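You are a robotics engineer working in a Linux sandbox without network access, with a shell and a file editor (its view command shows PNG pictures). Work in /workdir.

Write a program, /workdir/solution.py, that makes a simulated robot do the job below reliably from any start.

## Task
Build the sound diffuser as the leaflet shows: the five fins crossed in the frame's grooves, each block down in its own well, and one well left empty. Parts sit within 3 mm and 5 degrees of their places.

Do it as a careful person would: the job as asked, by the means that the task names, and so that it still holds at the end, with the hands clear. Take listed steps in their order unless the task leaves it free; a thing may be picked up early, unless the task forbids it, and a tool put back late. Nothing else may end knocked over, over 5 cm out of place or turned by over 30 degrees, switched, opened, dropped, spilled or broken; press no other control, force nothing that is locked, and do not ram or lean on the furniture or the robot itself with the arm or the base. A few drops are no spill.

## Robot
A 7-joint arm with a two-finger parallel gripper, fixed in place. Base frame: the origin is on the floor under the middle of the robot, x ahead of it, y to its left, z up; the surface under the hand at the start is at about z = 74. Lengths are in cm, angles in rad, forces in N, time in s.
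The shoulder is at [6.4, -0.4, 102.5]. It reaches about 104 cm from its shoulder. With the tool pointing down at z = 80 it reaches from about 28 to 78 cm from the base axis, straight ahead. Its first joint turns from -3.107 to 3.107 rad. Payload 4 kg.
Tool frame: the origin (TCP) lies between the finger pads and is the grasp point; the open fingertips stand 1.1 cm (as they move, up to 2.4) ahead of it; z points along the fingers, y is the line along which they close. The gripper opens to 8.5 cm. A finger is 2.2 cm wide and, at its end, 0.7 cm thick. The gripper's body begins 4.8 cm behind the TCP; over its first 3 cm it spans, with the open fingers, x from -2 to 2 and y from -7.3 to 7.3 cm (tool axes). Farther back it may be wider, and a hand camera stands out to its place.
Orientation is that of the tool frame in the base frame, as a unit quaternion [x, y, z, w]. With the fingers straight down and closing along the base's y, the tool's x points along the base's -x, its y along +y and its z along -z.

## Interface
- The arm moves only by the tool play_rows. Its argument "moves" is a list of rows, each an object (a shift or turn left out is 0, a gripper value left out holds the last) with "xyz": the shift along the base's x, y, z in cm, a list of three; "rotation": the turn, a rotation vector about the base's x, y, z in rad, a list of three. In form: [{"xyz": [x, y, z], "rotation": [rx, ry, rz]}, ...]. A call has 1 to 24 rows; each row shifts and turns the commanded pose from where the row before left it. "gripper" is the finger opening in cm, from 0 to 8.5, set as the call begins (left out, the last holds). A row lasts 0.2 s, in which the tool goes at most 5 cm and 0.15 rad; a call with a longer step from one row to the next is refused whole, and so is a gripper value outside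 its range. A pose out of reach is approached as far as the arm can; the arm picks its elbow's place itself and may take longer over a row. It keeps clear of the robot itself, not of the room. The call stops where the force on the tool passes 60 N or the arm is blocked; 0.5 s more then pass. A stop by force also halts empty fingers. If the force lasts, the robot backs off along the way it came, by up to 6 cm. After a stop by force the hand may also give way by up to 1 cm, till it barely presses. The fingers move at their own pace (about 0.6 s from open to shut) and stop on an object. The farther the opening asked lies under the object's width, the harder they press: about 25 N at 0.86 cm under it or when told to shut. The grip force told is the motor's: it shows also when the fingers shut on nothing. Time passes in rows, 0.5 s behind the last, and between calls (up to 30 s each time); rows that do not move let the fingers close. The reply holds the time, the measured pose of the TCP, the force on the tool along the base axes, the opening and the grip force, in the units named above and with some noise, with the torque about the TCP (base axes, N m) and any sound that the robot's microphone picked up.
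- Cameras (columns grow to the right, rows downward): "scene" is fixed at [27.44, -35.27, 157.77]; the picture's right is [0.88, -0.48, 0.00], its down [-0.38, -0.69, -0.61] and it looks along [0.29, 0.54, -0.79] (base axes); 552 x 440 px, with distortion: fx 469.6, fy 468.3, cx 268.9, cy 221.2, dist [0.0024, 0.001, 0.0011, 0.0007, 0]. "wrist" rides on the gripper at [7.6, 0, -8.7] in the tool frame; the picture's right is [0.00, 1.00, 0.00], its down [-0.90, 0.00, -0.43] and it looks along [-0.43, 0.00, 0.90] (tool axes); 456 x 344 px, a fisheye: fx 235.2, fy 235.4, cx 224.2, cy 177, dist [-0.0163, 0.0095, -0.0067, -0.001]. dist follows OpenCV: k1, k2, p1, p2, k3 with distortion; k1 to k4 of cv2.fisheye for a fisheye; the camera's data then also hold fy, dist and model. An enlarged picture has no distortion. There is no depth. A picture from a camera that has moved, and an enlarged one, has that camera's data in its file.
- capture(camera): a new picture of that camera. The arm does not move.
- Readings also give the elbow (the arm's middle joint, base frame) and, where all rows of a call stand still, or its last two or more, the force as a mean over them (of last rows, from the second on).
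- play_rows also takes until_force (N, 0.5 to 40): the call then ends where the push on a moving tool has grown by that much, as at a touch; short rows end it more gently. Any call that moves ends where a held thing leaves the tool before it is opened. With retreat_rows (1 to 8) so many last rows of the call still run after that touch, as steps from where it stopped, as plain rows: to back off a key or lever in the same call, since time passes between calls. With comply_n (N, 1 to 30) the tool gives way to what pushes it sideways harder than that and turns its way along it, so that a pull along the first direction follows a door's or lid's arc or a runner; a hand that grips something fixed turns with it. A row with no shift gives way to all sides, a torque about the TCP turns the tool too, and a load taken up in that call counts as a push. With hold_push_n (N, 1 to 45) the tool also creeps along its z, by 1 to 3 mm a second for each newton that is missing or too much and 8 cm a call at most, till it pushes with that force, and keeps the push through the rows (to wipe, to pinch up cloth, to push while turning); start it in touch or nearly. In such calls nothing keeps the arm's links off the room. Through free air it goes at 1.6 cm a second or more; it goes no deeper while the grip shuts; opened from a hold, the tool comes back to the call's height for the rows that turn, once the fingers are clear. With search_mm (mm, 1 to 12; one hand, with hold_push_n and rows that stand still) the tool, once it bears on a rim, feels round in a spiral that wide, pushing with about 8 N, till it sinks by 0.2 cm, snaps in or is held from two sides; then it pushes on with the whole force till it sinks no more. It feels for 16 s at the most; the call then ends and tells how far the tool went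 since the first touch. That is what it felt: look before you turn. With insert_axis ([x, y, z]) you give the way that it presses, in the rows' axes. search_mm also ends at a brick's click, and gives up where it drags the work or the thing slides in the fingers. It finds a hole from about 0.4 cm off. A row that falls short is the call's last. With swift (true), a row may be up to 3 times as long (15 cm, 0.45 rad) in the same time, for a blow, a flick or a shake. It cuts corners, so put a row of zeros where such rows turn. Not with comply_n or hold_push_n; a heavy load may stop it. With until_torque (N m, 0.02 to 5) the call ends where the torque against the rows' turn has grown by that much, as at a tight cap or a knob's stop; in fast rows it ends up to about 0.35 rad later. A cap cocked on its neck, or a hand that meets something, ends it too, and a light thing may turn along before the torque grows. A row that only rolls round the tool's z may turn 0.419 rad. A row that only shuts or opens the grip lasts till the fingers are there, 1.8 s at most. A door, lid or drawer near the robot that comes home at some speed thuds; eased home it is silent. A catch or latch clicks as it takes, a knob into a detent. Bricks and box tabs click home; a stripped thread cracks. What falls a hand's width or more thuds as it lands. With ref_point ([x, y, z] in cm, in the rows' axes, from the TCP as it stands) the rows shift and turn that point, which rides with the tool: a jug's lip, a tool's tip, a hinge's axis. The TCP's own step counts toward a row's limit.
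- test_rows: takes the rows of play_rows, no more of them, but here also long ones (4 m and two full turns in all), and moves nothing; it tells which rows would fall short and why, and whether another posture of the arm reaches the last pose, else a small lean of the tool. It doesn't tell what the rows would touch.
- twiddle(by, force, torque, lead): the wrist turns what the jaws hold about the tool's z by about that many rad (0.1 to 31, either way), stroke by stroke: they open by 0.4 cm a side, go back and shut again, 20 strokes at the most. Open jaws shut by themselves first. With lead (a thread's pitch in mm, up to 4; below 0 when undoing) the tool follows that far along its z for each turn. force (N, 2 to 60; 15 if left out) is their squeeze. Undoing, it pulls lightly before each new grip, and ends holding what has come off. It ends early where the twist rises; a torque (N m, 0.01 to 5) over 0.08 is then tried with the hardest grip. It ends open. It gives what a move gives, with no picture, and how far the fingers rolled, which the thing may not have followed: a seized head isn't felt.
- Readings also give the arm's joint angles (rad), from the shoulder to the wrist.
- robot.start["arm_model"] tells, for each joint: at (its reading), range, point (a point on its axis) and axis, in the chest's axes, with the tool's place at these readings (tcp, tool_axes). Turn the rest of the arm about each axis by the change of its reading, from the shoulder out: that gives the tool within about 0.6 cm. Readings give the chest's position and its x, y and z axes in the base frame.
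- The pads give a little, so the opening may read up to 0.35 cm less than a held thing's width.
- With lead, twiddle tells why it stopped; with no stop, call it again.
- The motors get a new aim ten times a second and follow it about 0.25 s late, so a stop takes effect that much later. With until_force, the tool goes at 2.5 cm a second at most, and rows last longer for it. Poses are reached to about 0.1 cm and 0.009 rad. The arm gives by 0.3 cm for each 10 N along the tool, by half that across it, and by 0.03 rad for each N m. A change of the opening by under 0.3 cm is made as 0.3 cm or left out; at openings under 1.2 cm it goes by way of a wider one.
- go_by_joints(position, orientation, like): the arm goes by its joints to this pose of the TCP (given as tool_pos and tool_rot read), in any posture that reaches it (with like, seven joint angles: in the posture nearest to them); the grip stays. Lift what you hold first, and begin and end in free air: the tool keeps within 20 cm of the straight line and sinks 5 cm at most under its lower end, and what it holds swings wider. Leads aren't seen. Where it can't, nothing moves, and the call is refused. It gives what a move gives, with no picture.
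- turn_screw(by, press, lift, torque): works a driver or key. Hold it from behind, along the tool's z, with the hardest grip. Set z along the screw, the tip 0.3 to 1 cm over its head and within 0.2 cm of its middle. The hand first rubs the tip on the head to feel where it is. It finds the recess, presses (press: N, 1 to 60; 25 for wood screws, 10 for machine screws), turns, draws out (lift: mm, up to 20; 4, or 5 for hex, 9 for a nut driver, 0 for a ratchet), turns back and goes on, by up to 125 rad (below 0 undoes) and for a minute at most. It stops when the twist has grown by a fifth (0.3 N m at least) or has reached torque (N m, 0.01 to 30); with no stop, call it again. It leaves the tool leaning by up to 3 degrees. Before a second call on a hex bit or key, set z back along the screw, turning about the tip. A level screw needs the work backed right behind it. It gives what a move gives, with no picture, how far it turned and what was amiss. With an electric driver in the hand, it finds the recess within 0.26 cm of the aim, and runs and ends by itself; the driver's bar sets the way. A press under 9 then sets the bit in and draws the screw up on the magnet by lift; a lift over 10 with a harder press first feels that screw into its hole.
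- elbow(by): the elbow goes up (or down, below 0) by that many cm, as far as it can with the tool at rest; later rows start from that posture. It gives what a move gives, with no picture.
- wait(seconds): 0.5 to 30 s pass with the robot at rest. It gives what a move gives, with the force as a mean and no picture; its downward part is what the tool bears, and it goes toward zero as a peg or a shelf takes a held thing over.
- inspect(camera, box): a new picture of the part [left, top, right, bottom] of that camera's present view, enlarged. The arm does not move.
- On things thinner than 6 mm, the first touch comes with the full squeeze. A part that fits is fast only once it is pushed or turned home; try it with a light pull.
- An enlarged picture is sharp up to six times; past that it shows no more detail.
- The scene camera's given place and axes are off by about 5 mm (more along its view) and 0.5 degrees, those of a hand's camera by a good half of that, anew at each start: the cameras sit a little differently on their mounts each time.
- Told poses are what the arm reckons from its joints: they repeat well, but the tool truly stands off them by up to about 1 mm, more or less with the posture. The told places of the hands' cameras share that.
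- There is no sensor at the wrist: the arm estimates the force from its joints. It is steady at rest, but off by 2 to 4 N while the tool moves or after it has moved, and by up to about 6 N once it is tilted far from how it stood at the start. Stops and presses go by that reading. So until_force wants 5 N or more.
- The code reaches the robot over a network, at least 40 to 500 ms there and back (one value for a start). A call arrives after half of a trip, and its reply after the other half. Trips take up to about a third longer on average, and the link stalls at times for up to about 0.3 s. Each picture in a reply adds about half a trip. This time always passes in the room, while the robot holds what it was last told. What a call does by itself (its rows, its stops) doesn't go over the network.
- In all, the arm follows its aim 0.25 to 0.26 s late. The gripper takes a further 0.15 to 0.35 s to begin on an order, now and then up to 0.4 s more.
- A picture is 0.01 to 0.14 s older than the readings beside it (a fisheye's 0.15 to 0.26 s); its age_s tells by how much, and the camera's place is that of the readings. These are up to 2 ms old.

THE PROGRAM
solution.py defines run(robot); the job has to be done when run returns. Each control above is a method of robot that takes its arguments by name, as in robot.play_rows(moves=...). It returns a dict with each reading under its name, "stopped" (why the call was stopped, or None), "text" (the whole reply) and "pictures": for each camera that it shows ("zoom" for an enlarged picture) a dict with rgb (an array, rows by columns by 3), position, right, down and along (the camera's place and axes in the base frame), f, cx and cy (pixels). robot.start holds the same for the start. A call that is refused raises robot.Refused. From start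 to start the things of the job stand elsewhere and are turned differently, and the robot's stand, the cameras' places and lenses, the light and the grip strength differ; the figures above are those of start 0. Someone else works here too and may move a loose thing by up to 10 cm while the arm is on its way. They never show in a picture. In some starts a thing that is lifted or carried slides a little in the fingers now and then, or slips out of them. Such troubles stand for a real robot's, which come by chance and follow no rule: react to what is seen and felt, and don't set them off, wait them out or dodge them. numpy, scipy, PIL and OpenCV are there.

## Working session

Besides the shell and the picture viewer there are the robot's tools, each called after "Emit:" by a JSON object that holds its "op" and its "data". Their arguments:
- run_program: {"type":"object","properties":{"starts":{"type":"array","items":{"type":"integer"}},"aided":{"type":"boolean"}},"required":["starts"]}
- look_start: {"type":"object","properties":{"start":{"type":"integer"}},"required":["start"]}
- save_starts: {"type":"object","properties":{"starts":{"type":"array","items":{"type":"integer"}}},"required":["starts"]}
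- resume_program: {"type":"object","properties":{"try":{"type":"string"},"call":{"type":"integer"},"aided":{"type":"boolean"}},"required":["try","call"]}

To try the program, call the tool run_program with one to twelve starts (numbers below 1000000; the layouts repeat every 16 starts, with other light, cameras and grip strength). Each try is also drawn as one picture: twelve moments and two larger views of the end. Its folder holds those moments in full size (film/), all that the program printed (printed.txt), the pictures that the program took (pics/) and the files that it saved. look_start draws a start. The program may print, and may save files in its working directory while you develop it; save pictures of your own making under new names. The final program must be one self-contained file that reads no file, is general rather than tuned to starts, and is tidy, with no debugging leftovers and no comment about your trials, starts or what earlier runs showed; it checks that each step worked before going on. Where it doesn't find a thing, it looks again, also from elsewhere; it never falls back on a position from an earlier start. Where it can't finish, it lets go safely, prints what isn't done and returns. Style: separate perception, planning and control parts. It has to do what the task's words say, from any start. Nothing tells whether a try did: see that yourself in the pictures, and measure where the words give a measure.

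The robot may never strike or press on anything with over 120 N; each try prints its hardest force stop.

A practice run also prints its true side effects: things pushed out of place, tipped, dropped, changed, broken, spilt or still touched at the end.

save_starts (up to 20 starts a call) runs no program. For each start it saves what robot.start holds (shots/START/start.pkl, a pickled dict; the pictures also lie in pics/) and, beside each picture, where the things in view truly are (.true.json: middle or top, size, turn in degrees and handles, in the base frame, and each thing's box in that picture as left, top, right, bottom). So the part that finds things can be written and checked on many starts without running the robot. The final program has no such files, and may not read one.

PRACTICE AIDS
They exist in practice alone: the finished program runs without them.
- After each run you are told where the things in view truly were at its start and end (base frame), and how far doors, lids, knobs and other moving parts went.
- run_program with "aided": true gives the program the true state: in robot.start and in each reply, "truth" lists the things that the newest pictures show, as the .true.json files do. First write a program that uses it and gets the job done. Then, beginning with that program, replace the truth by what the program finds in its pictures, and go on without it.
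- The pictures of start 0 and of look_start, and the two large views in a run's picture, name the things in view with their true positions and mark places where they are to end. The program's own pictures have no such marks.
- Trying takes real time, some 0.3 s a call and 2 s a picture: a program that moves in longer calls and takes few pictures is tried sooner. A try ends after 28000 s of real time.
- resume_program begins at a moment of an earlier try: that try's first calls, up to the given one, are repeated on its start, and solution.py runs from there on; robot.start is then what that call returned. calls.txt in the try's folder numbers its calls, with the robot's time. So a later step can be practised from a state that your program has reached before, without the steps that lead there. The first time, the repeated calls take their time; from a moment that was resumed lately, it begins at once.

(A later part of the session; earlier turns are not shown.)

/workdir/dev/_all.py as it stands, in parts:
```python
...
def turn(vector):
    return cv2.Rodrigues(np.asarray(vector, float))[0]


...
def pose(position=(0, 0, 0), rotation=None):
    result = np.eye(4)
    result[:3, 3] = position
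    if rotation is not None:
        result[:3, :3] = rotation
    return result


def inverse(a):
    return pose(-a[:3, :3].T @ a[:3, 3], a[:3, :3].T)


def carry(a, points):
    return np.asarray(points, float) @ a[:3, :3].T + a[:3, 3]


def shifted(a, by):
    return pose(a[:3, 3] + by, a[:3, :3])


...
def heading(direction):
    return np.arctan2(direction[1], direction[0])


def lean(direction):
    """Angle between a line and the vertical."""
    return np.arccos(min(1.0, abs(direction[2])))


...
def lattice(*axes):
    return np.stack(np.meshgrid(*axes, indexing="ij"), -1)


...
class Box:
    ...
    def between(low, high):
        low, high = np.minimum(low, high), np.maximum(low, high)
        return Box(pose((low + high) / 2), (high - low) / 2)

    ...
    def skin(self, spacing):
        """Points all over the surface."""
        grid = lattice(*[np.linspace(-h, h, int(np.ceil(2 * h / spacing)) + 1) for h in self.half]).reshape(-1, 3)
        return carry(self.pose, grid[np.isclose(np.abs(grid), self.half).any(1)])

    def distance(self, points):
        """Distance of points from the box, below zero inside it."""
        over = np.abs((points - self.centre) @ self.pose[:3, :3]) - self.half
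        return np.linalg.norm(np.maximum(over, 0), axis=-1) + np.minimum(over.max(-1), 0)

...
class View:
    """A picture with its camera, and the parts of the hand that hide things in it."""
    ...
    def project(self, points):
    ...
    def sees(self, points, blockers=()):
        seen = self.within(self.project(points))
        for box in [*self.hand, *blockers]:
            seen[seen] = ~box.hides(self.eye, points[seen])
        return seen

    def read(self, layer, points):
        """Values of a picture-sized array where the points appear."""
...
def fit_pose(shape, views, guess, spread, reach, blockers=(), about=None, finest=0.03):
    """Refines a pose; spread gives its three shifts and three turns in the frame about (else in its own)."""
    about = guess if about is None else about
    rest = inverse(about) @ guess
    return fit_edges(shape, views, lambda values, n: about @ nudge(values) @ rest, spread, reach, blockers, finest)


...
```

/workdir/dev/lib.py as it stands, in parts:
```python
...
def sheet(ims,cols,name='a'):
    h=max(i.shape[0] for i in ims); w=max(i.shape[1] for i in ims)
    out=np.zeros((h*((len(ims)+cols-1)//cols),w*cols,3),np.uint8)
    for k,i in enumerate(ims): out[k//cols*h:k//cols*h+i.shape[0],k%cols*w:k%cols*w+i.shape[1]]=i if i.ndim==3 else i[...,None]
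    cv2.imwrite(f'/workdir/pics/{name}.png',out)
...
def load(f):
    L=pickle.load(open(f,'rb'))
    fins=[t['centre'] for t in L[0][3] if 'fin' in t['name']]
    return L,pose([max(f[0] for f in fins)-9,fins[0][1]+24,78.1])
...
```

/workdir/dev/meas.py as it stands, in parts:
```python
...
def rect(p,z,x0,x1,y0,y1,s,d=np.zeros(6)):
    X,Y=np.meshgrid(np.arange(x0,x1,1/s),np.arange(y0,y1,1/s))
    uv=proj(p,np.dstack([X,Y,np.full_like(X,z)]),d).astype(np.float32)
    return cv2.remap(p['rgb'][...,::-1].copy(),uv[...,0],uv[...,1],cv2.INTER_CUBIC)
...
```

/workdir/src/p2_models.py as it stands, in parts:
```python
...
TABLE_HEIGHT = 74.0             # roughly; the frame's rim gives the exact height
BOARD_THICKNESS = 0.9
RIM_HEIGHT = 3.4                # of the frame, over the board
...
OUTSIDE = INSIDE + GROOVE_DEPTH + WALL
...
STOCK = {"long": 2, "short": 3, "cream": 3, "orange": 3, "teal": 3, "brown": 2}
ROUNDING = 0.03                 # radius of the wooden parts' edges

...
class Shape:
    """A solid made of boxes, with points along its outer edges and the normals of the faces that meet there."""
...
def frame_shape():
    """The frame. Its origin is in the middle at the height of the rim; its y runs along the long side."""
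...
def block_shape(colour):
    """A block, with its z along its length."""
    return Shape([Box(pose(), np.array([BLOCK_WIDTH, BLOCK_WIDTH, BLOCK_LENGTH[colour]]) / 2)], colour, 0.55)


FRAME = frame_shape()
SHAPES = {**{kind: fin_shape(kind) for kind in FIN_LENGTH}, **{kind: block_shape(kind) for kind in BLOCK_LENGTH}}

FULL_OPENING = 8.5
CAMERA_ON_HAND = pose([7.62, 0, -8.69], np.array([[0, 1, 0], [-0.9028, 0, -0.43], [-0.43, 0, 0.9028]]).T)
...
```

```bash
cd /workdir; cat dev/lib.py dev/x1.py dev/x2.py
```

```text
import glob,pickle,os,time
_src=''.join(open(f).read() for f in sorted(glob.glob('/workdir/src/p*.py')))
open('/workdir/dev/_all.py','w').write(_src)
exec(compile(_src,'/workdir/dev/_all.py','exec'))
np.set_printoptions(precision=3,suppress=True,linewidth=200)
def draw(view,shape,T,im=None,scale=2,col=(0,255,0),blockers=()):
    if im is None: im=cv2.resize(view.rgb[...,::-1].astype(np.uint8),None,fx=scale,fy=scale,interpolation=cv2.INTER_CUBIC)
    s=EdgeSearch(view,shape,T,0.1,blockers)
    if s.count:
        s.match(T,0.045)
        for p,m in zip(view.project(s.start),s.merit):
            q=(p+.5)*scale-.5
            cv2.circle(im,(int(q[0]*16),int(q[1]*16)),16,col if m>.25 else (0,0,255),-1,cv2.LINE_AA,4)
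    return im
def wire(view,box,im,scale=2,col=(255,0,255)):
    c=box.corners()
    for i in range(8):
        for j in (1,2,4):
            if not i&j:
                p=((view.project(np.linspace(c[i],c[i|j],6))+.5)*scale-.5)
                cv2.polylines(im,[(p*16).astype(np.int32)],False,col,1,cv2.LINE_AA,4)
    return im
def big(view,scale=2): return cv2.resize(view.rgb[...,::-1].astype(np.uint8),None,fx=scale,fy=scale,interpolation=cv2.INTER_CUBIC)
def sheet(ims,cols,name='a'):
    h=max(i.shape[0] for i in ims); w=max(i.shape[1] for i in ims)
    out=np.zeros((h*((len(ims)+cols-1)//cols),w*cols,3),np.uint8)
    for k,i in enumerate(ims): out[k//cols*h:k//cols*h+i.shape[0],k%cols*w:k%cols*w+i.shape[1]]=i if i.ndim==3 else i[...,None]
    cv2.imwrite(f'/workdir/pics/{name}.png',out)
SURVEYS=sorted(glob.glob('/workdir/runs/00[56]_*/log.pkl'))
def load(f):
    L=pickle.load(open(f,'rb'))
    fins=[t['centre'] for t in L[0][3] if 'fin' in t['name']]
    return L,pose([max(f[0] for f in fins)-9,fins[0][1]+24,78.1])
def truth_blocks(L):
    d={}
    for t,p,r,tr in L:
        for x in tr or []:
            if 'block' in x['name']: d[(x['name'],tuple(np.round(x['centre'],0)))]=x
    return list(d.values())
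def calib(L,F):
    return calibrate_mount([View(p,None,8.5) for t,p,r,tr in L if t=='frame'],shifted(F,.15*Z))[:2]
import pickle
np.set_printoptions(precision=3,suppress=True,linewidth=200)
LOG=[]
def run(robot):
    try: run2(robot)
    finally: pickle.dump(LOG,open('log.pkl','wb'))
def run2(robot):
    a=Arm(robot); r=robot.start
    truth=r['truth']
    fins=[t['centre'] for t in truth if 'fin' in t['name']]
    F=np.array([max(f[0] for f in fins)-9,fins[0][1]+24,78.3])
    az=np.arctan2(F[1],F[0]-6)
    p=np.array([6+42*np.cos(az),42*np.sin(az),106])
    a._read(robot.go_by_joints(position=list(p),orientation=list(Rotation.from_matrix(hand_rotation(-Z,az)).as_quat()),like=[-az,.3,0,1.45,0,1.4,0]))
    V=[]
    for e,psi in (((6,0,22),0),((0,9,22),1.57),((-7,4,22),2.3+az),((0,-9,22),-1.57),((-8,-8,19),-2.3+az)):
        R=hand_rotation(-np.array(e),psi); a.go(pose(F+e-R@CAMERA_ON_HAND[:3,3],R)); V.append(a.look(carry(pose(F),FRAME.hull.corners())))
    a.mount,frame,s=calibrate_mount(V,pose(F)); print('mount',a.mount[:3,3],frame[:3,3],s)
    def look(tag,pts,extra):
        pic=a.picture(pts); LOG.append((tag,pic,a.mount,a.opening,a.tool,extra)); return View(pic,a.mount,a.opening)
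    jobs=[]
    for i,f in enumerate(fins):
        kind='long' if i<2 else 'short'
        T=pose(f,turn(-np.pi/2*Z))
        goal=pose([middles(2)[i],0,-1.3],turn(-np.pi/2*Z)) if i<2 else pose([0,middles(3)[i-2],-1.3])
        jobs.append((kind,T,goal,pose([0,0,1.3-1.7+fingertip(.4)],DOWN),2.5,0,1.6))
    for c,xy,(ri,ci) in (('cream',(48.2,40.6),(2,2)),('cream',(41.2,23.0),(0,0)),('orange',(56.3,30),(0,1)),('teal',(66.3,30),(1,0))):
        t=[t for t in truth if c in t['name'] and np.allclose(t['centre'][:2],xy,atol=.3)][0]
        h=BLOCK_LENGTH[c]/2
        T=pose(t['centre'],turn((np.radians(t['yaw']+45)%(np.pi/2)-np.pi/4)*Z))
        jobs.append((c,T,pose([middles(3)[ri],middles(4)[ci],h-2.6]),pose([0,0,h-(1.7 if c=='cream' else 2.6)+fingertip(3.9)],DOWN),5.6,3.0,4.7))
    placed=[]
    for kind,T,goal,G,wide,shut,free in jobs:
        S=SHAPES[kind]; isfin=kind in FIN_LENGTH
        a.go(shifted(a.tool,(93-a.tool[2,3])*Z),shifted(T@G,(93-(T@G)[2,3])*Z),shifted(T@G,4*Z)); a.grip(wide)
        v=look('pre',carry(T,S.hull.grown(.8).corners()),(kind,T))
        x=fit_pose(S,[v],T,[.3,.3,.03,.003,.003,.03],.5); print(kind,'pre',x.values,round(x.score,2)); T=x.pose
        a.feel(T@G,15); print('   at',a.tool[:3,3]-(T@G)[:3,3],a.stopped,a.force); a.grip(shut); print('   grip',a.opening,a.force)
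        held=inverse(a.tool)@T
        a.feel(shifted(a.tool,2*Z),20); print('   lift',a.stopped,a.force)
        here=frame
        end=here@goal@inverse(held)
        a.go(shifted(a.tool,(95-a.tool[2,3])*Z),shifted(end,(95-end[2,3])*Z),shifted(end,3.4*Z))
        for k in range(2):
            v1=look('hoverF',carry(here,FRAME.hull.corners()),(kind,here,held)); v2=look('hoverP',carry(a.tool@held,S.hull.grown(.3).corners()),(kind,here,held))
            x=fit_pose(S,[v2],a.tool@held,[.3,.1,.2,.005,.03,.005],.4,about=a.tool); held=inverse(a.tool)@x.pose
            bl=[S.hull.moved(x.pose).grown(.15)]+[b.moved(here) for b in placed]
            y=fit_pose(FRAME,[v1],frame,[.1,.1,.1,.003,.003,.005],.3,bl); here=y.pose
            print('   held',x.values[:3],x.values[3:]*1000,round(x.score,2),x.count,held[1,3].round(3),'frame',y.values[:3],y.values[3:]*1000,round(y.score,2),y.count)
            end=here@goal@inverse(held); want=shifted(end,2.95*Z)
            pts=carry(held,S.hull.corners()[::2])
            errs=[]
            for j in range(8):
                a._play([want]); e=np.abs((carry(a.tool,pts)-carry(want,pts))[:,:2]).max(); errs.append(e)
                if e<0.03: break
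            print('   settle',np.array(errs))
        t=a.feel(shifted(a.tool,-.8*Z),8,.15); print('   enter',t,a.stopped,a.tool[:3,3]-end[:3,3],a.force)
        if not t:
            t=a.feel(shifted(end,-.4*Z),8,.3); print('   seat',t,a.stopped,a.tool[:3,3]-end[:3,3],a.force)
        a.grip(free); a.feel(shifted(a.tool,3*Z),20); a.go(shifted(a.tool,5*Z))
        look('after',carry(here,FRAME.hull.corners()),(kind,here,goal))
        if not isfin: placed.append(S.hull.moved(goal).grown(.15))
        if kind=='teal':
            z=robot.capture(camera='scene')
    a.go(pose([45,0,100],hand_rotation(-Z,0)))
    for psi,op in ((0,8.5),(1.57,8.5),(.8,3.9),(-1.57,.4)):
        a.go(pose([45,0,92],hand_rotation(-Z,psi))); a.grip(op)
        sv=View(r['pictures']['scene']); px=sv.project(carry(a.tool,Box.between([-10,-10,-28],[10,10,3]).corners()))
        box=np.clip([*px.min(0),*px.max(0)],0,[552,440,552,440]).astype(int).tolist()
        LOG.append(('hand',robot.inspect(camera='scene',box=box)['pictures']['zoom'],None,a.opening,a.tool,None))
np.set_printoptions(precision=2,suppress=True,linewidth=220)
def run(robot):
    a=Arm(robot); az=.2
    a._read(robot.go_by_joints(position=[55,12,100],orientation=list(Rotation.from_matrix(hand_rotation(-Z,az)).as_quat()),like=[-az,.5,0,1.45,0,1.4,0]))
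    a.go(pose([60,14,88],hand_rotation(-Z,0)))
    base=a.tool.copy()
    def err(c): return np.r_[(a.tool[:3,3]-base[:3,3]-c)*10, turn_vector(a.tool[:3,:3]@base[:3,:3].T)*1000]
    def play(rows,**k): a._read(robot.play_rows(moves=[dict(xyz=list(map(float,r[:3])),rotation=list(map(float,r[3:] or [0,0,0]))) for r in rows],**k))
    for name,rows,k in (('updown',[[0,0,1],[0,0,0],[0,0,-.5],[0,0,-.5]],{}),('slow',[[0,0,.9]]+[[0,0,-.1]]*9,{}),('force',[[0,0,.9]]+[[0,0,-.15]]*6,dict(until_force=8)),
                     ('diag',[[.5,.5,.5,.02,.02,.03],[0,0,0],[0,0,0],[-.5,-.5,-.5,-.02,-.02,-.03]],{}),
                     ('dither',[[s*.6**i*(-1)**i for s in (.8,.8,.8,.02,.02,.03)] for i in range(0)]+[list(np.array((.5,.5,.5,.02,.02,.03))*d) for d in np.diff([0]+[(-.62)**i for i in range(8)]+[0])],{})):
        print(name)
        for i in range(4): play(rows,**k); print('  ',err(0))
    for ax in (0,1,2):
        c=np.zeros(3); out=[]
        for s in [1]*12+[-1]*12:
            d=np.eye(3)[ax]*.025*s*(-2 if ax==2 else 1); c+=d; play([list(d)]); out.append(err(0))
        print('axis',ax); print(np.array(out).T.round(1))
```

View /workdir/start0/pics/000_scene.png

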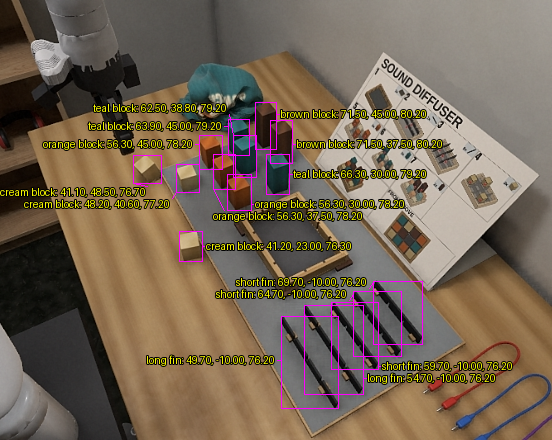

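```bash
cd /workdir; ls runs; cat > dev/t6.py <<'E'
exec(open('/workdir/dev/lib.py').read())
L,F=load('/workdir/runs/006_start9/log.pkl')
for t,p,r,tr in L: print(t,p['rgb'].shape,np.round(p['position'],1),np.round(p['along'],2),round(p['f']))
ims=[cv2.cvtColor(p['rgb'],cv2.COLOR_RGB2BGR) for t,p,r,tr in L if t in('home','fins','leaflet','blocks','scene1')]
sheet(ims,4)
print(L[0][3])
E
python3 dev/t6.py
```

```text
002_start1
003_start0
004_start0
005_start10
006_start1
006_start11
006_start13
006_start22
006_start3
006_start4
006_start8
006_start9
007_start0
008_start0
scene0 (440, 552, 3) [ -0.7  36.1 139.3] [ 0.61 -0.56 -0.56] 514
home (344, 456, 3) [ 50.8 -21.3 114.7] [-0.39  0.18 -0.9 ] 235
frame (456, 456, 3) [ 64.7 -26.  102.1] [-0.57  0.   -0.82] 289
frame (456, 456, 3) [ 60.7 -17.  100.1] [ 0.   -0.74 -0.67] 289
frame (456, 456, 3) [ 53.7 -22.  100. ] [ 0.37 -0.56 -0.74] 289
frame (456, 456, 3) [ 66.6 -30.   99.2] [-0.66  0.15 -0.74] 289
frame (456, 456, 3) [ 60.7 -35.1 100. ] [ 0.    0.74 -0.67] 289
frame (456, 456, 3) [ 52.7 -34.1  97. ] [ 0.68  0.45 -0.57] 289
fins (456, 456, 3) [ 57.2 -50.8  99.3] [ 0.18  0.63 -0.76] 260
leaflet (344, 456, 3) [ 60.6 -40.1 108.1] [ 0.4   0.58 -0.71] 235
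blocks (344, 456, 3) [ 42.7 -18.  112.1] [-0.29  0.46 -0.84] 235
blocks (344, 456, 3) [ 36.7  -0.1 112.2] [-0.19  0.05 -0.98] 235
blocks (344, 456, 3) [ 46.8  14.  110. ] [-0.31 -0.34 -0.89] 235
blocks (344, 456, 3) [ 62.7  10.  110.1] [-0.32 -0.24 -0.92] 235
blocks (344, 456, 3) [ 56.6  -4.  114.2] [-0.38  0.13 -0.92] 235
blocks (344, 456, 3) [ 68.7 -12.  110. ] [-0.43  0.32 -0.84] 235
scene1 (440, 552, 3) [ -0.7  36.1 139.3] [ 0.61 -0.56 -0.56] 514
[{'name': 'long fin', 'centre': [49.7, -50.0, 76.2], 'size': [18.1, 0.4, 2.6], 'yaw': -90.0, 'tilt': 0, 'foot_top_z': [74.9, 77.5]}, {'name': 'long fin', 'centre': [54.7, -50.0, 76.2], 'size': [18.1, 0.4, 2.6], 'yaw': -90.0, 'tilt': 0, 'foot_top_z': [74.9, 77.5]}, {'name': 'short fin', 'centre': [59.7, -50.0, 76.2], 'size': [13.7, 0.4, 2.6], 'yaw': -90.0, 'tilt': 0, 'foot_top_z': [74.9, 77.5]}, {'name': 'short fin', 'centre': [64.7, -50.0, 76.2], 'size': [13.7, 0.4, 2.6], 'yaw': -90.0, 'tilt': 0, 'foot_top_z': [74.9, 77.5]}, {'name': 'short fin', 'centre': [69.7, -50.0, 76.2], 'size': [13.7, 0.4, 2.6], 'yaw': -90.0, 'tilt': 0, 'foot_top_z': [74.9, 77.5]}, {'name': 'cream block', 'centre': [44.6, 7.3, 77.2], 'size': [3.9, 3.9, 4.6], 'yaw': 36.0, 'tilt': 0, 'foot_top_z': [74.9, 79.5]}, {'name': 'cream block', 'centre': [49.3, -6.3, 77.2], 'size': [3.9, 3.9, 4.6], 'yaw': 127.0, 'tilt': 0, 'foot_top_z': [74.9, 79.5]}, {'name': 'cream block', 'centre': [40.6, -8.4, 76.3], 'size': [3.9, 3.9, 4.6], 'yaw': -180.0, 'tilt': 0, 'foot_top_z': [74.0, 78.6]}, {'name': 'orange block', 'centre': [56.3, 5.0, 78.2], 'size': [3.9, 3.9, 6.6], 'yaw': -90.0, 'tilt': 0, 'foot_top_z': [74.9, 81.5]}, {'name': 'orange block', 'centre': [56.3, -2.5, 78.2], 'size': [3.9, 3.9, 6.6], 'yaw': -90.0, 'tilt': 0, 'foot_top_z': [74.9, 81.5]}, {'name': 'orange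 block', 'centre': [56.3, -10.0, 78.2], 'size': [3.9, 3.9, 6.6], 'yaw': -90.0, 'tilt': 0, 'foot_top_z': [74.9, 81.5]}, {'name': 'teal block', 'centre': [62.5, 4.2, 79.2], 'size': [3.9, 3.9, 8.6], 'yaw': -162.0, 'tilt': 0, 'foot_top_z': [74.9, 83.5]}, {'name': 'teal block', 'centre': [63.9, -2.5, 79.2], 'size': [3.9, 3.9, 8.6], 'yaw': -90.0, 'tilt': 0, 'foot_top_z': [74.9, 83.5]}, {'name': 'teal block', 'centre': [65.3, -11.6, 79.2], 'size': [3.9, 3.9, 8.6], 'yaw': -118.0, 'tilt': 0, 'foot_top_z': [74.9, 83.5]}, {'name': 'brown block', 'centre': [80.0, 13.1, 76.4], 'size': [3.9, 3.9, 10.6], 'yaw': 147.0, 'tilt': 95, 'foot_top_z': [74.0, 78.8]}, {'name': 'brown block', 'centre': [69.5, 0.0, 80.2], 'size': [3.9, 3.9, 10.6], 'yaw': -179.0, 'tilt': 0, 'foot_top_z': [74.9, 85.5]}]
```

View /workdir/pics/a.png

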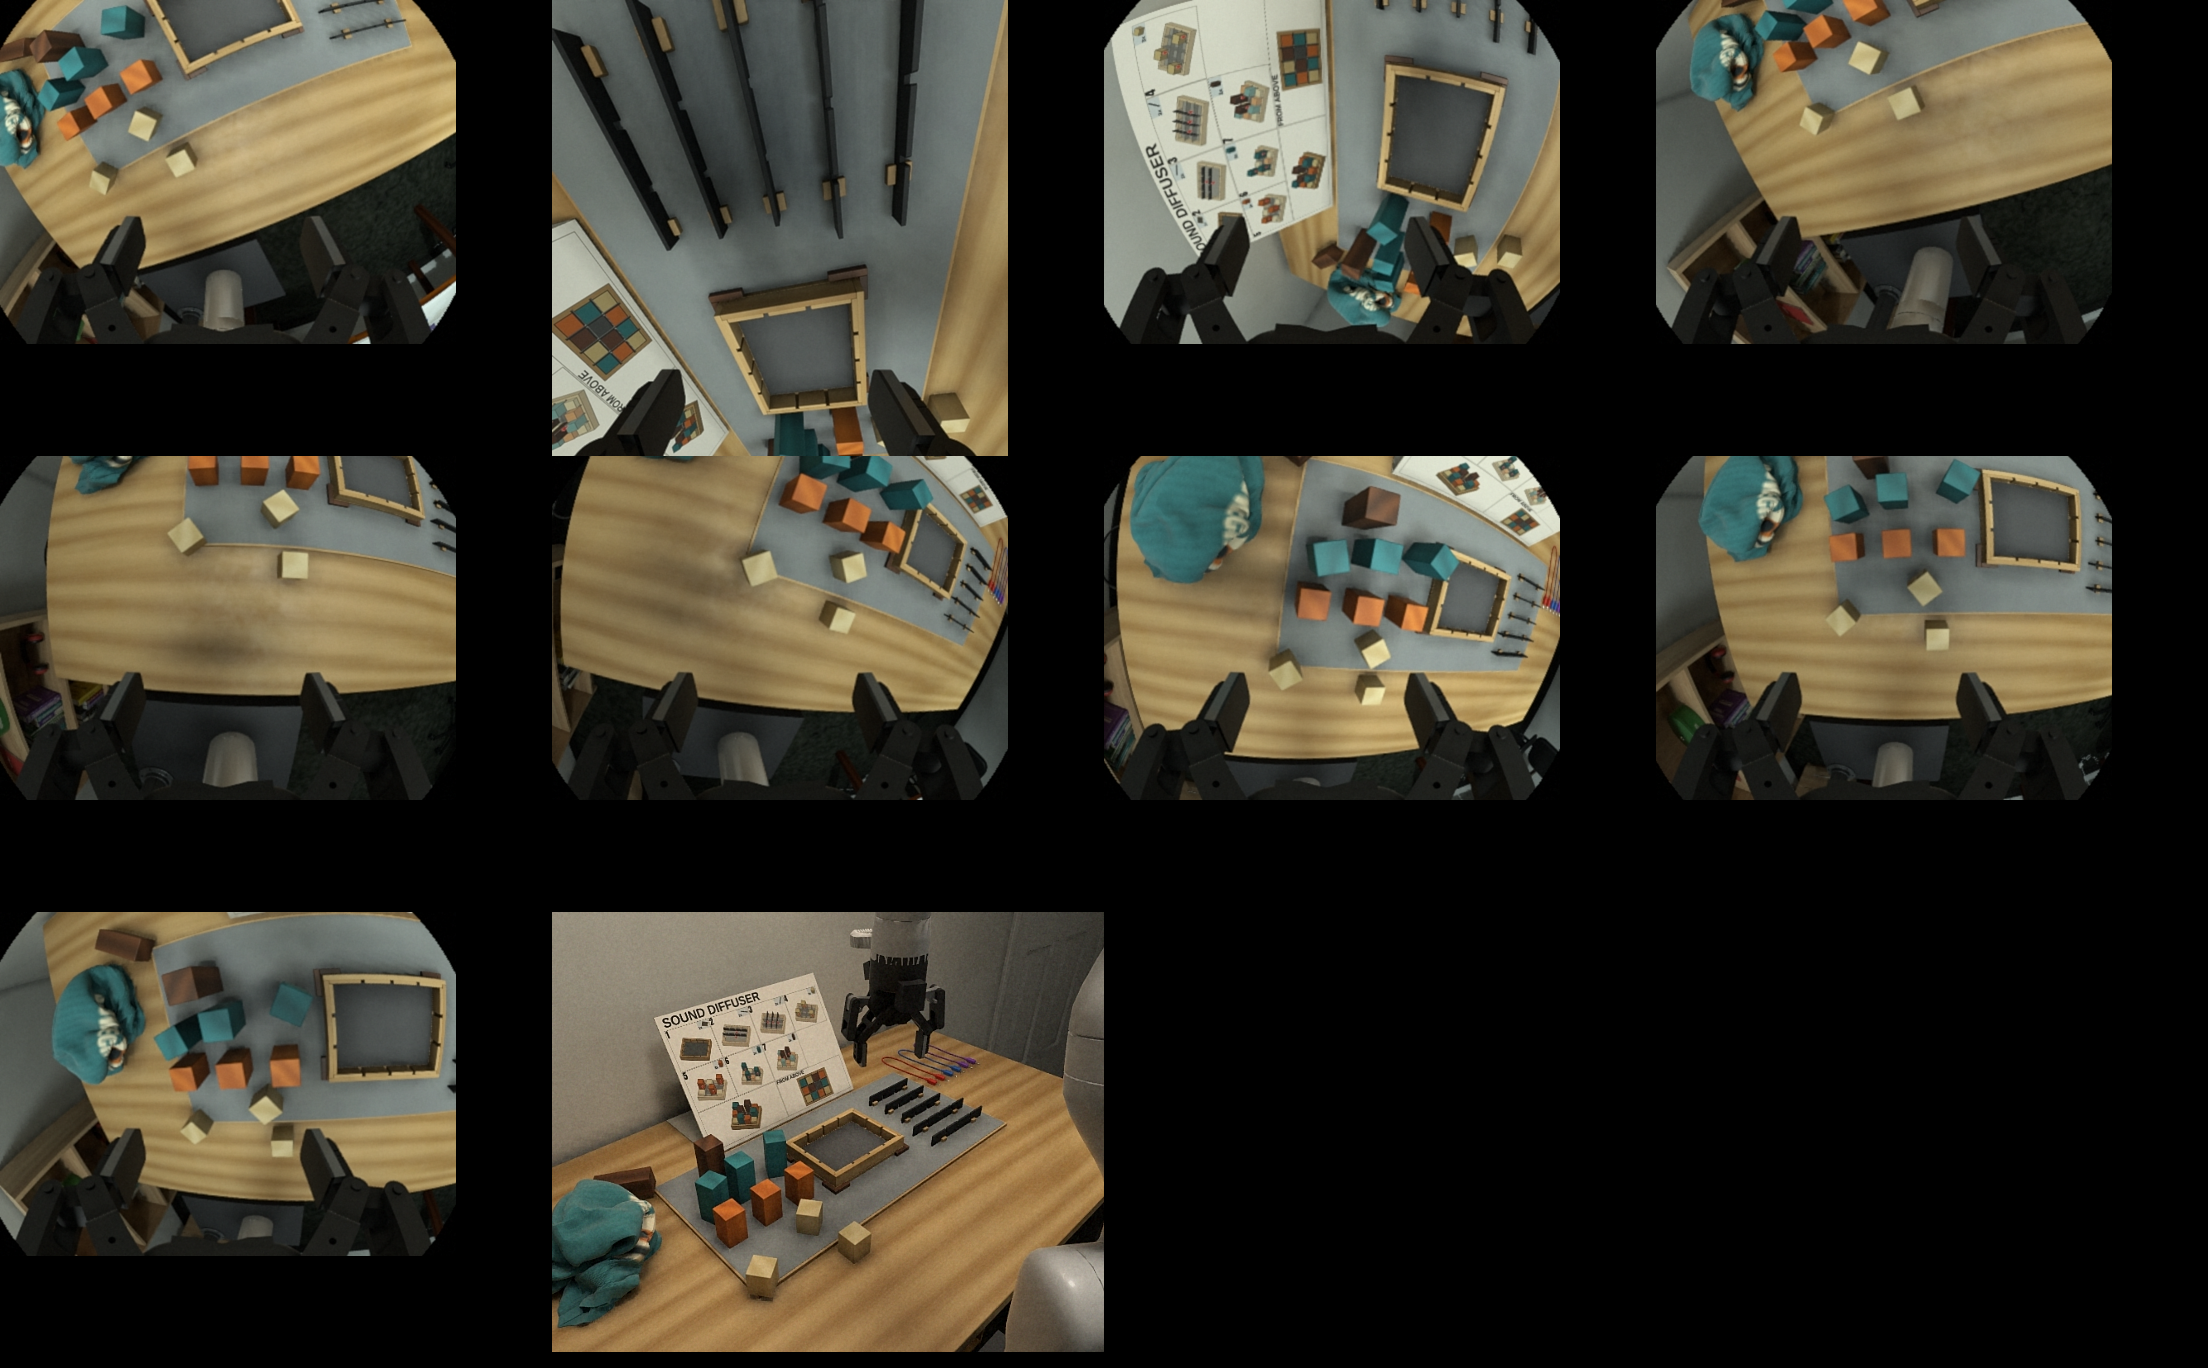

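```bash
cd /workdir; python3 - <<'E'
import pickle,numpy as np,cv2,json,glob
ims=[]
for n in range(16):
    s=pickle.load(open(f'shots/{n}/start.pkl','rb'))
    p=s['pictures']['scene']; ims.append(cv2.cvtColor(p['rgb'],cv2.COLOR_RGB2BGR))
    if n==0: print(s.keys(), p.keys())
    print(n,np.round(p['position']),np.round(p['along'],2),round(p['f']),p['rgb'].shape,s['tool_pos'])
out=np.vstack([np.hstack(ims[i*4:i*4+4]) for i in range(4)])
cv2.imwrite('pics/b.png',out)
E
```

```text
dict_keys(['stopped', 'text', 'clock', 'tool_pos', 'tool_rot', 'contact_force', 'torque', 'opening', 'grasp_force', 'joint angles', 'elbow', 'chest position', 'chest axes', 'pictures', 'arm_model']) dict_keys(['position', 'right', 'down', 'along', 'f', 'cx', 'cy', 'fy', 'dist', 'model', 'age_s', 'rgb'])
0 [ 27. -35. 158.] [ 0.29  0.54 -0.79] 470 (440, 552, 3) [35.04, 29.79, 105.31]
1 [ 27. -48. 146.] [ 0.3   0.67 -0.68] 480 (440, 552, 3) [47.62, 26.2, 103.1]
2 [ 21.  35. 155.] [ 0.36 -0.5  -0.79] 435 (440, 552, 3) [36.57, -37.23, 100.38]
3 [ 20.  67. 147.] [ 0.3  -0.64 -0.7 ] 437 (440, 552, 3) [43.05, -15.84, 109.21]
4 [ 11. 101. 176.] [ 0.31 -0.64 -0.71] 604 (440, 552, 3) [47.89, 1.39, 109.94]
5 [ 31.  88. 141.] [ 0.25 -0.74 -0.62] 506 (440, 552, 3) [30.07, 32.64, 109.22]
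6 [ 11. 101. 177.] [ 0.3  -0.63 -0.72] 604 (440, 552, 3) [44.76, 10.55, 110.29]
7 [ 28. -54. 158.] [ 0.31  0.53 -0.79] 480 (440, 552, 3) [35.64, 29.06, 105.44]
8 [ 20.  88. 177.] [ 0.33 -0.64 -0.69] 604 (440, 552, 3) [43.83, -13.95, 104.31]
9 [ -1.  36. 139.] [ 0.61 -0.56 -0.56] 514 (440, 552, 3) [30.26, -41.09, 99.21]
10 [  0. -64. 169.] [ 0.44  0.62 -0.65] 604 (440, 552, 3) [41.53, 24.03, 109.0]
11 [ -7.  87. 171.] [ 0.43 -0.6  -0.67] 604 (440, 552, 3) [43.67, 1.66, 107.42]
12 [ 28. -75. 134.] [ 0.35  0.75 -0.56] 522 (440, 552, 3) [38.97, 24.42, 110.2]
13 [ 23.  71. 150.] [ 0.32 -0.58 -0.74] 450 (440, 552, 3) [48.74, 4.89, 99.94]
14 [  6.  75. 142.] [ 0.48 -0.61 -0.63] 511 (440, 552, 3) [45.96, -0.48, 106.85]
15 [ 17. -62. 157.] [ 0.39  0.51 -0.76] 496 (440, 552, 3) [40.63, 17.91, 109.14]
```

View /workdir/pics/b.png

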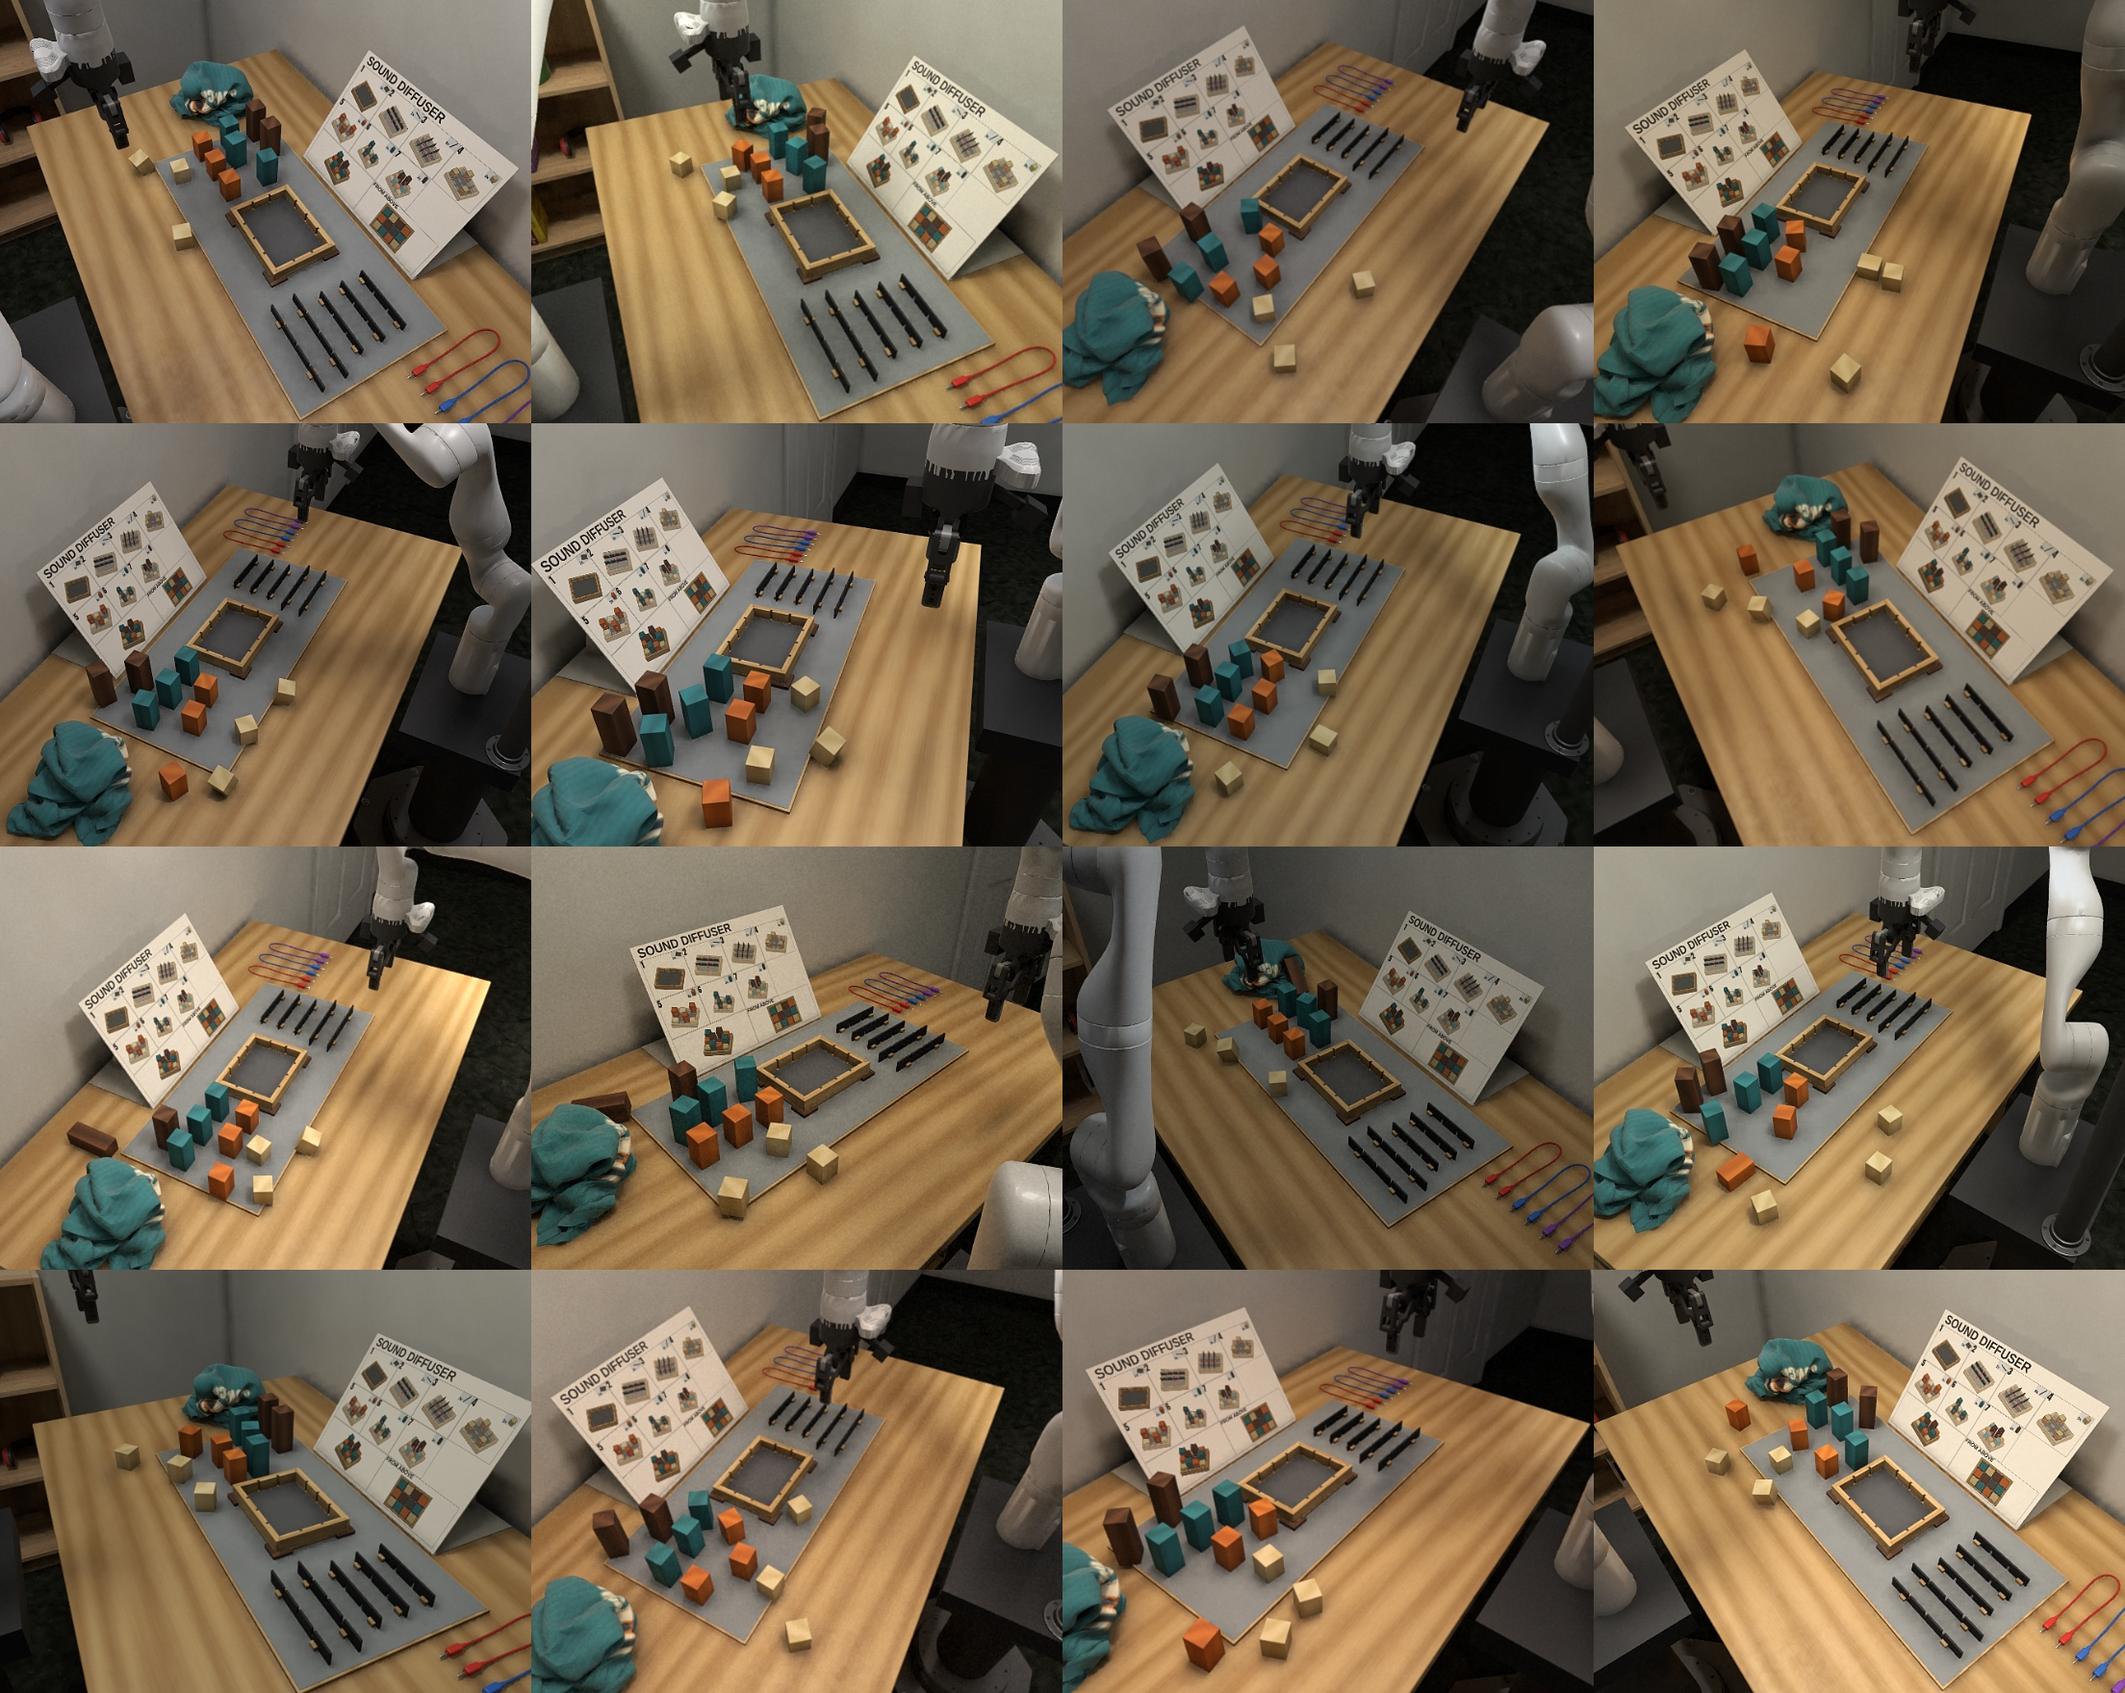

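```bash
cd /workdir; cat > src/p4a_find.py <<'E'
# ======================================================================================================
# Perception: colours, the frame and the leaflet
# ======================================================================================================

def ramp(value, low, high):
    return np.clip((value - low) / (high - low), 0, 1).astype(np.float32)


def tints(rgb):
    """Red over green and green over blue, as logarithms."""
    log = np.log(rgb + 6)
    return log[..., 0] - log[..., 1], log[..., 1] - log[..., 2]


def find_frame(view):
    """The best place for a ring of wood with grey on both sides, refined by its edges. Its x points outward."""
    cell, height = 0.4, TABLE_HEIGHT + BOARD_THICKNESS + RIM_HEIGHT
    plane = lattice(np.arange(20, 100, cell), np.arange(-70, 70, cell), [height])[:, :, 0]
    warmth = view.read(sum(tints(cv2.GaussianBlur(view.rgb, (0, 0), 0.8))), plane)
    warmth = np.where(view.sees(plane), warmth, np.median(warmth)).astype(np.float32)
    patch, best = lattice(*[np.arange(-48, 49) * cell] * 2, [0])[:, :, 0], []
    for yaw in np.arange(-90, 90, 5) * np.pi / 180:
        out = (np.abs(patch @ turn(yaw * Z))[..., :2] - OUTSIDE).max(-1)
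        rim, within, beyond = (-1.2 < out) & (out < 0), out < -4, (3.5 < out) & (out < 6)
        rim, within, beyond = (cv2.filter2D(warmth, -1, mask / np.float32(mask.sum())) for mask in (rim, within, beyond))
        merit = rim - np.maximum(within, beyond)
        best.append((merit.max(), yaw, plane.reshape(-1, 3)[merit.argmax()]))
    _, yaw, place = max(best, key=lambda entry: entry[0])
    return fit_pose(FRAME, [view], pose(place, turn(yaw * Z)), [1, 1, 0.1, 1e-4, 1e-4, 0.05], 1.0, finest=0.08)


class Palette:
    """Tells the kit's colours in one camera's pictures, from the way it shows the grey board and the table."""

    def __init__(self, views, frame):
        spots = lattice(np.arange(-33, 16, 1.5), np.arange(-30, 31, 1.5), [-RIM_HEIGHT]).reshape(-1, 3)
        on_board = (BOARD.distance(spots - 0.1 * Z) < 0) & (FRAME.hull.distance(spots) > 3)
        self.board_spots = carry(frame, spots[on_board])
        board = self._typical(views, self.board_spots)
        self.balance = board.mean() / board
        self.table_tint = tints(self.balance * self._typical(views, carry(frame, spots[BOARD.distance(spots) > 3])))

    @staticmethod
    def _typical(views, spots):
        colours = np.concatenate([view.read(view.rgb, spots)[view.sees(spots)] for view in views])
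        return np.median(colours / colours.mean(1, keepdims=True), axis=0) * np.median(colours)

    def balanced(self, view):
        return cv2.GaussianBlur(view.rgb, (0, 0), 0.9) * self.balance

    def mark(self, view):
        """Gives the view a map of likeness for each colour."""
        rgb = self.balanced(view)
        red, yellow = tints(rgb)
        table_red, table_yellow = self.table_tint
        rust = red - yellow * table_red / table_yellow
        warm, vivid = ramp(rust, 0.05, 0.11) * ramp(red, 0.1, 0.2), (red + 0.5 * yellow) / (table_red + 0.5 * table_yellow)
        view.likeness = {"teal": ramp(red, -0.1, -0.25),
                         "orange": warm * ramp(vivid, 1.5, 1.9),
                         "brown": warm * ramp(vivid, 2.1, 1.7),
                         "cream": ramp(rust, -0.012, -0.035) * ramp(yellow, 0.1, 0.2) * ramp(red, -0.05, 0.03)}
        seen = view.sees(self.board_spots)
        level = rgb.mean(2)
        usual = np.median(view.read(level, self.board_spots)[seen]) if seen.sum() > 20 else np.median(level)
        view.darkness = ramp(level / usual, 0.55, 0.35) * (1 - warm) * (1 - view.likeness["teal"])
        return view


def find_leaflet(views, frame):
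    """The pose of the white sheet that leans behind the frame."""
    half = LEAFLET.hull.half * [1, 1, 0]
    rim = Box(pose(), half).skin(2.0)
    rim = rim[np.isclose(np.abs(rim[:, :2]), half[:2]).any(1)]
    inner, outer = rim * (half - 0.8) / (half + Z), rim * (half + 1.2) / (half + Z)
    feet = lattice(np.arange(12, 32), np.arange(-15, 16), [-RIM_HEIGHT - BOARD_THICKNESS]).reshape(-1, 3)
    layers, best = [np.log(cv2.GaussianBlur(view.rgb, (0, 0), 1.5).min(2) + 6) for view in views], []
    for yaw, slope in itertools.product(np.arange(-30, 31, 5) * np.pi / 180, np.radians([55, 62, 70])):
        sheet = pose(rotation=turn((yaw - np.pi / 2) * Z) @ turn(slope * X)) @ pose(half * Y)
        merit = 0
        for view, layer in zip(views, layers):
            one, other = (carry(frame, feet[:, None] + carry(sheet, points)) for points in (inner, outer))
            step = np.clip(view.read(layer, one) - view.read(layer, other), -0.3, 0.3)
            merit = merit + (step * view.within(view.project(other))).mean(1)
        best.append((merit.max(), frame @ shifted(sheet, feet[merit.argmax()])))
    guess = max(best, key=lambda entry: entry[0])[1]
    return fit_pose(LEAFLET, views, guess, [1, 0.3, 0.5, 0.06, 0.05, 0.01], 2.0, finest=0.15)
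E
python3 - <<'E'
import re
s=open('/workdir/src/p2_models.py').read()
s=s.replace('''FRAME = frame_shape()
''','''FRAME = frame_shape()
BOARD = Box.between([-17, -35, -RIM_HEIGHT - BOARD_THICKNESS], [17, 35, -RIM_HEIGHT])       # seen from the frame
LEAFLET = Shape([Box(pose(), np.array([21.0, 14.85, 0.05]))], "white", 1.5)                 # x right, y up
''')
s=s.replace('''colour, 0.55)''','''colour, 0.55, BLOCK_ROUNDING)''').replace("ROUNDING = 0.03                 # radius of the wooden parts' edges","ROUNDING, BLOCK_ROUNDING = 0.03, 0.1        # radii of the edges")
open('/workdir/src/p2_models.py','w').write(s)
E
cat > dev/t7.py <<'E'
exec(open('/workdir/dev/lib.py').read())
import json
ims=[];rect=[]
for n in range(16):
    s=pickle.load(open(f'/workdir/shots/{n}/start.pkl','rb')); v=View(s['pictures']['scene'])
    tr=json.load(open(glob.glob(f'/workdir/shots/{n}/pics/*scene*.true.json')[0])); tr=tr if isinstance(tr,list) else tr.get('things',tr)
    fins=[t['centre'] for t in tr if 'fin' in t['name']]; F=np.array([max(f[0] for f in fins)-9,fins[0][1]+24,78.3])
    t=time.time(); f=find_frame(v); t1=time.time(); l=find_leaflet([v],f.pose); t2=time.time()
    rel=inverse(f.pose)@l.pose
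    print(n,f.pose[:3,3]-F,round(heading(f.pose[:3,0]),3),round(f.score,2),'leaf',carry(rel,[0,-14.85,0]),round(np.degrees(heading(rel[:3,0])),1),round(np.degrees(lean(rel[:3,2])),1),round(l.score,2),round(t1-t,1),round(t2-t1,1))
    P=Palette([v],f.pose)
    g=carry(l.pose,lattice(np.arange(17,-17,-.12),np.arange(-23,23,.12),[0])[:,:,0][...,[1,0,2]])
    if n%2==0 and n<12: rect.append(np.clip(v.read(P.balanced(v),g),0,255).astype(np.uint8)[...,::-1])
sheet(rect,3)
E
python3 dev/t7.py
```

```text
0 [-1.302 -1.435 -0.258] 0.01 0.53 leaf [18.002 -0.876 -3.489] -89.9 55.8 0.76 0.5 0.6
1 [-0.741 -1.678 -0.035] 0.013 0.42 leaf [19.517  1.671 -4.01 ] -90.7 60.2 0.75 0.4 0.5
2 [-1.391 -0.19  -0.057] 0.004 0.43 leaf [19.662 -1.571 -4.281] -90.9 60.8 0.69 0.4 0.5
3 [-2.126  2.323 -0.164] 0.007 0.4 leaf [18.987 -1.414 -3.923] -89.7 59.2 0.81 0.4 0.5
4 [-1.274  1.279 -0.145] 0.003 0.44 leaf [19.841  0.597 -4.024] -90.3 59.6 0.81 0.4 0.5
5 [-12.765  19.512   0.011] -1.526 0.21 leaf [15.797 -9.436 -4.255] -79.4 52.3 0.39 0.4 0.5
6 [ 0.123  0.143 -0.005] 0.013 0.49 leaf [21.302 -5.422 -4.446] -93.0 59.9 0.7 0.4 0.5
7 [-1.74   0.342 -0.015] 0.001 0.52 leaf [19.118  1.149 -3.456] -87.8 58.2 0.65 0.4 0.5
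8 [-2.475  0.491 -0.147] -0.002 0.49 leaf [18.85  -1.08  -3.256] -90.3 58.8 0.8 0.4 0.5
9 [-1.462  0.919 -0.066] 0.009 0.5 leaf [19.886 -1.41  -3.437] -93.0 57.4 0.64 0.4 0.5
10 [ 1.036 -0.206  0.066] -0.004 0.47 leaf [20.558  0.773 -3.704] -88.5 60.2 0.72 0.4 0.5
11 [-1.498  2.065 -0.007] -0.005 0.43 leaf [21.986 -3.465 -5.434] -91.3 60.8 0.74 0.4 0.5
12 [-0.874 -1.701 -0.217] -0.003 0.39 leaf [18.798  1.042 -3.321] -90.2 60.1 0.84 0.4 0.5
13 [-0.957  1.275 -0.143] 0.008 0.47 leaf [19.673 -1.765 -4.267] -90.7 60.5 0.72 0.4 0.5
14 [-1.538  1.388 -0.142] 0.003 0.41 leaf [18.64  -0.782 -3.216] -89.5 60.0 0.76 0.4 0.5
15 [-1.691 -1.131 -0.139] 0.002 0.46 leaf [18.742  1.11  -3.237] -90.4 58.9 0.84 0.4 0.6
```

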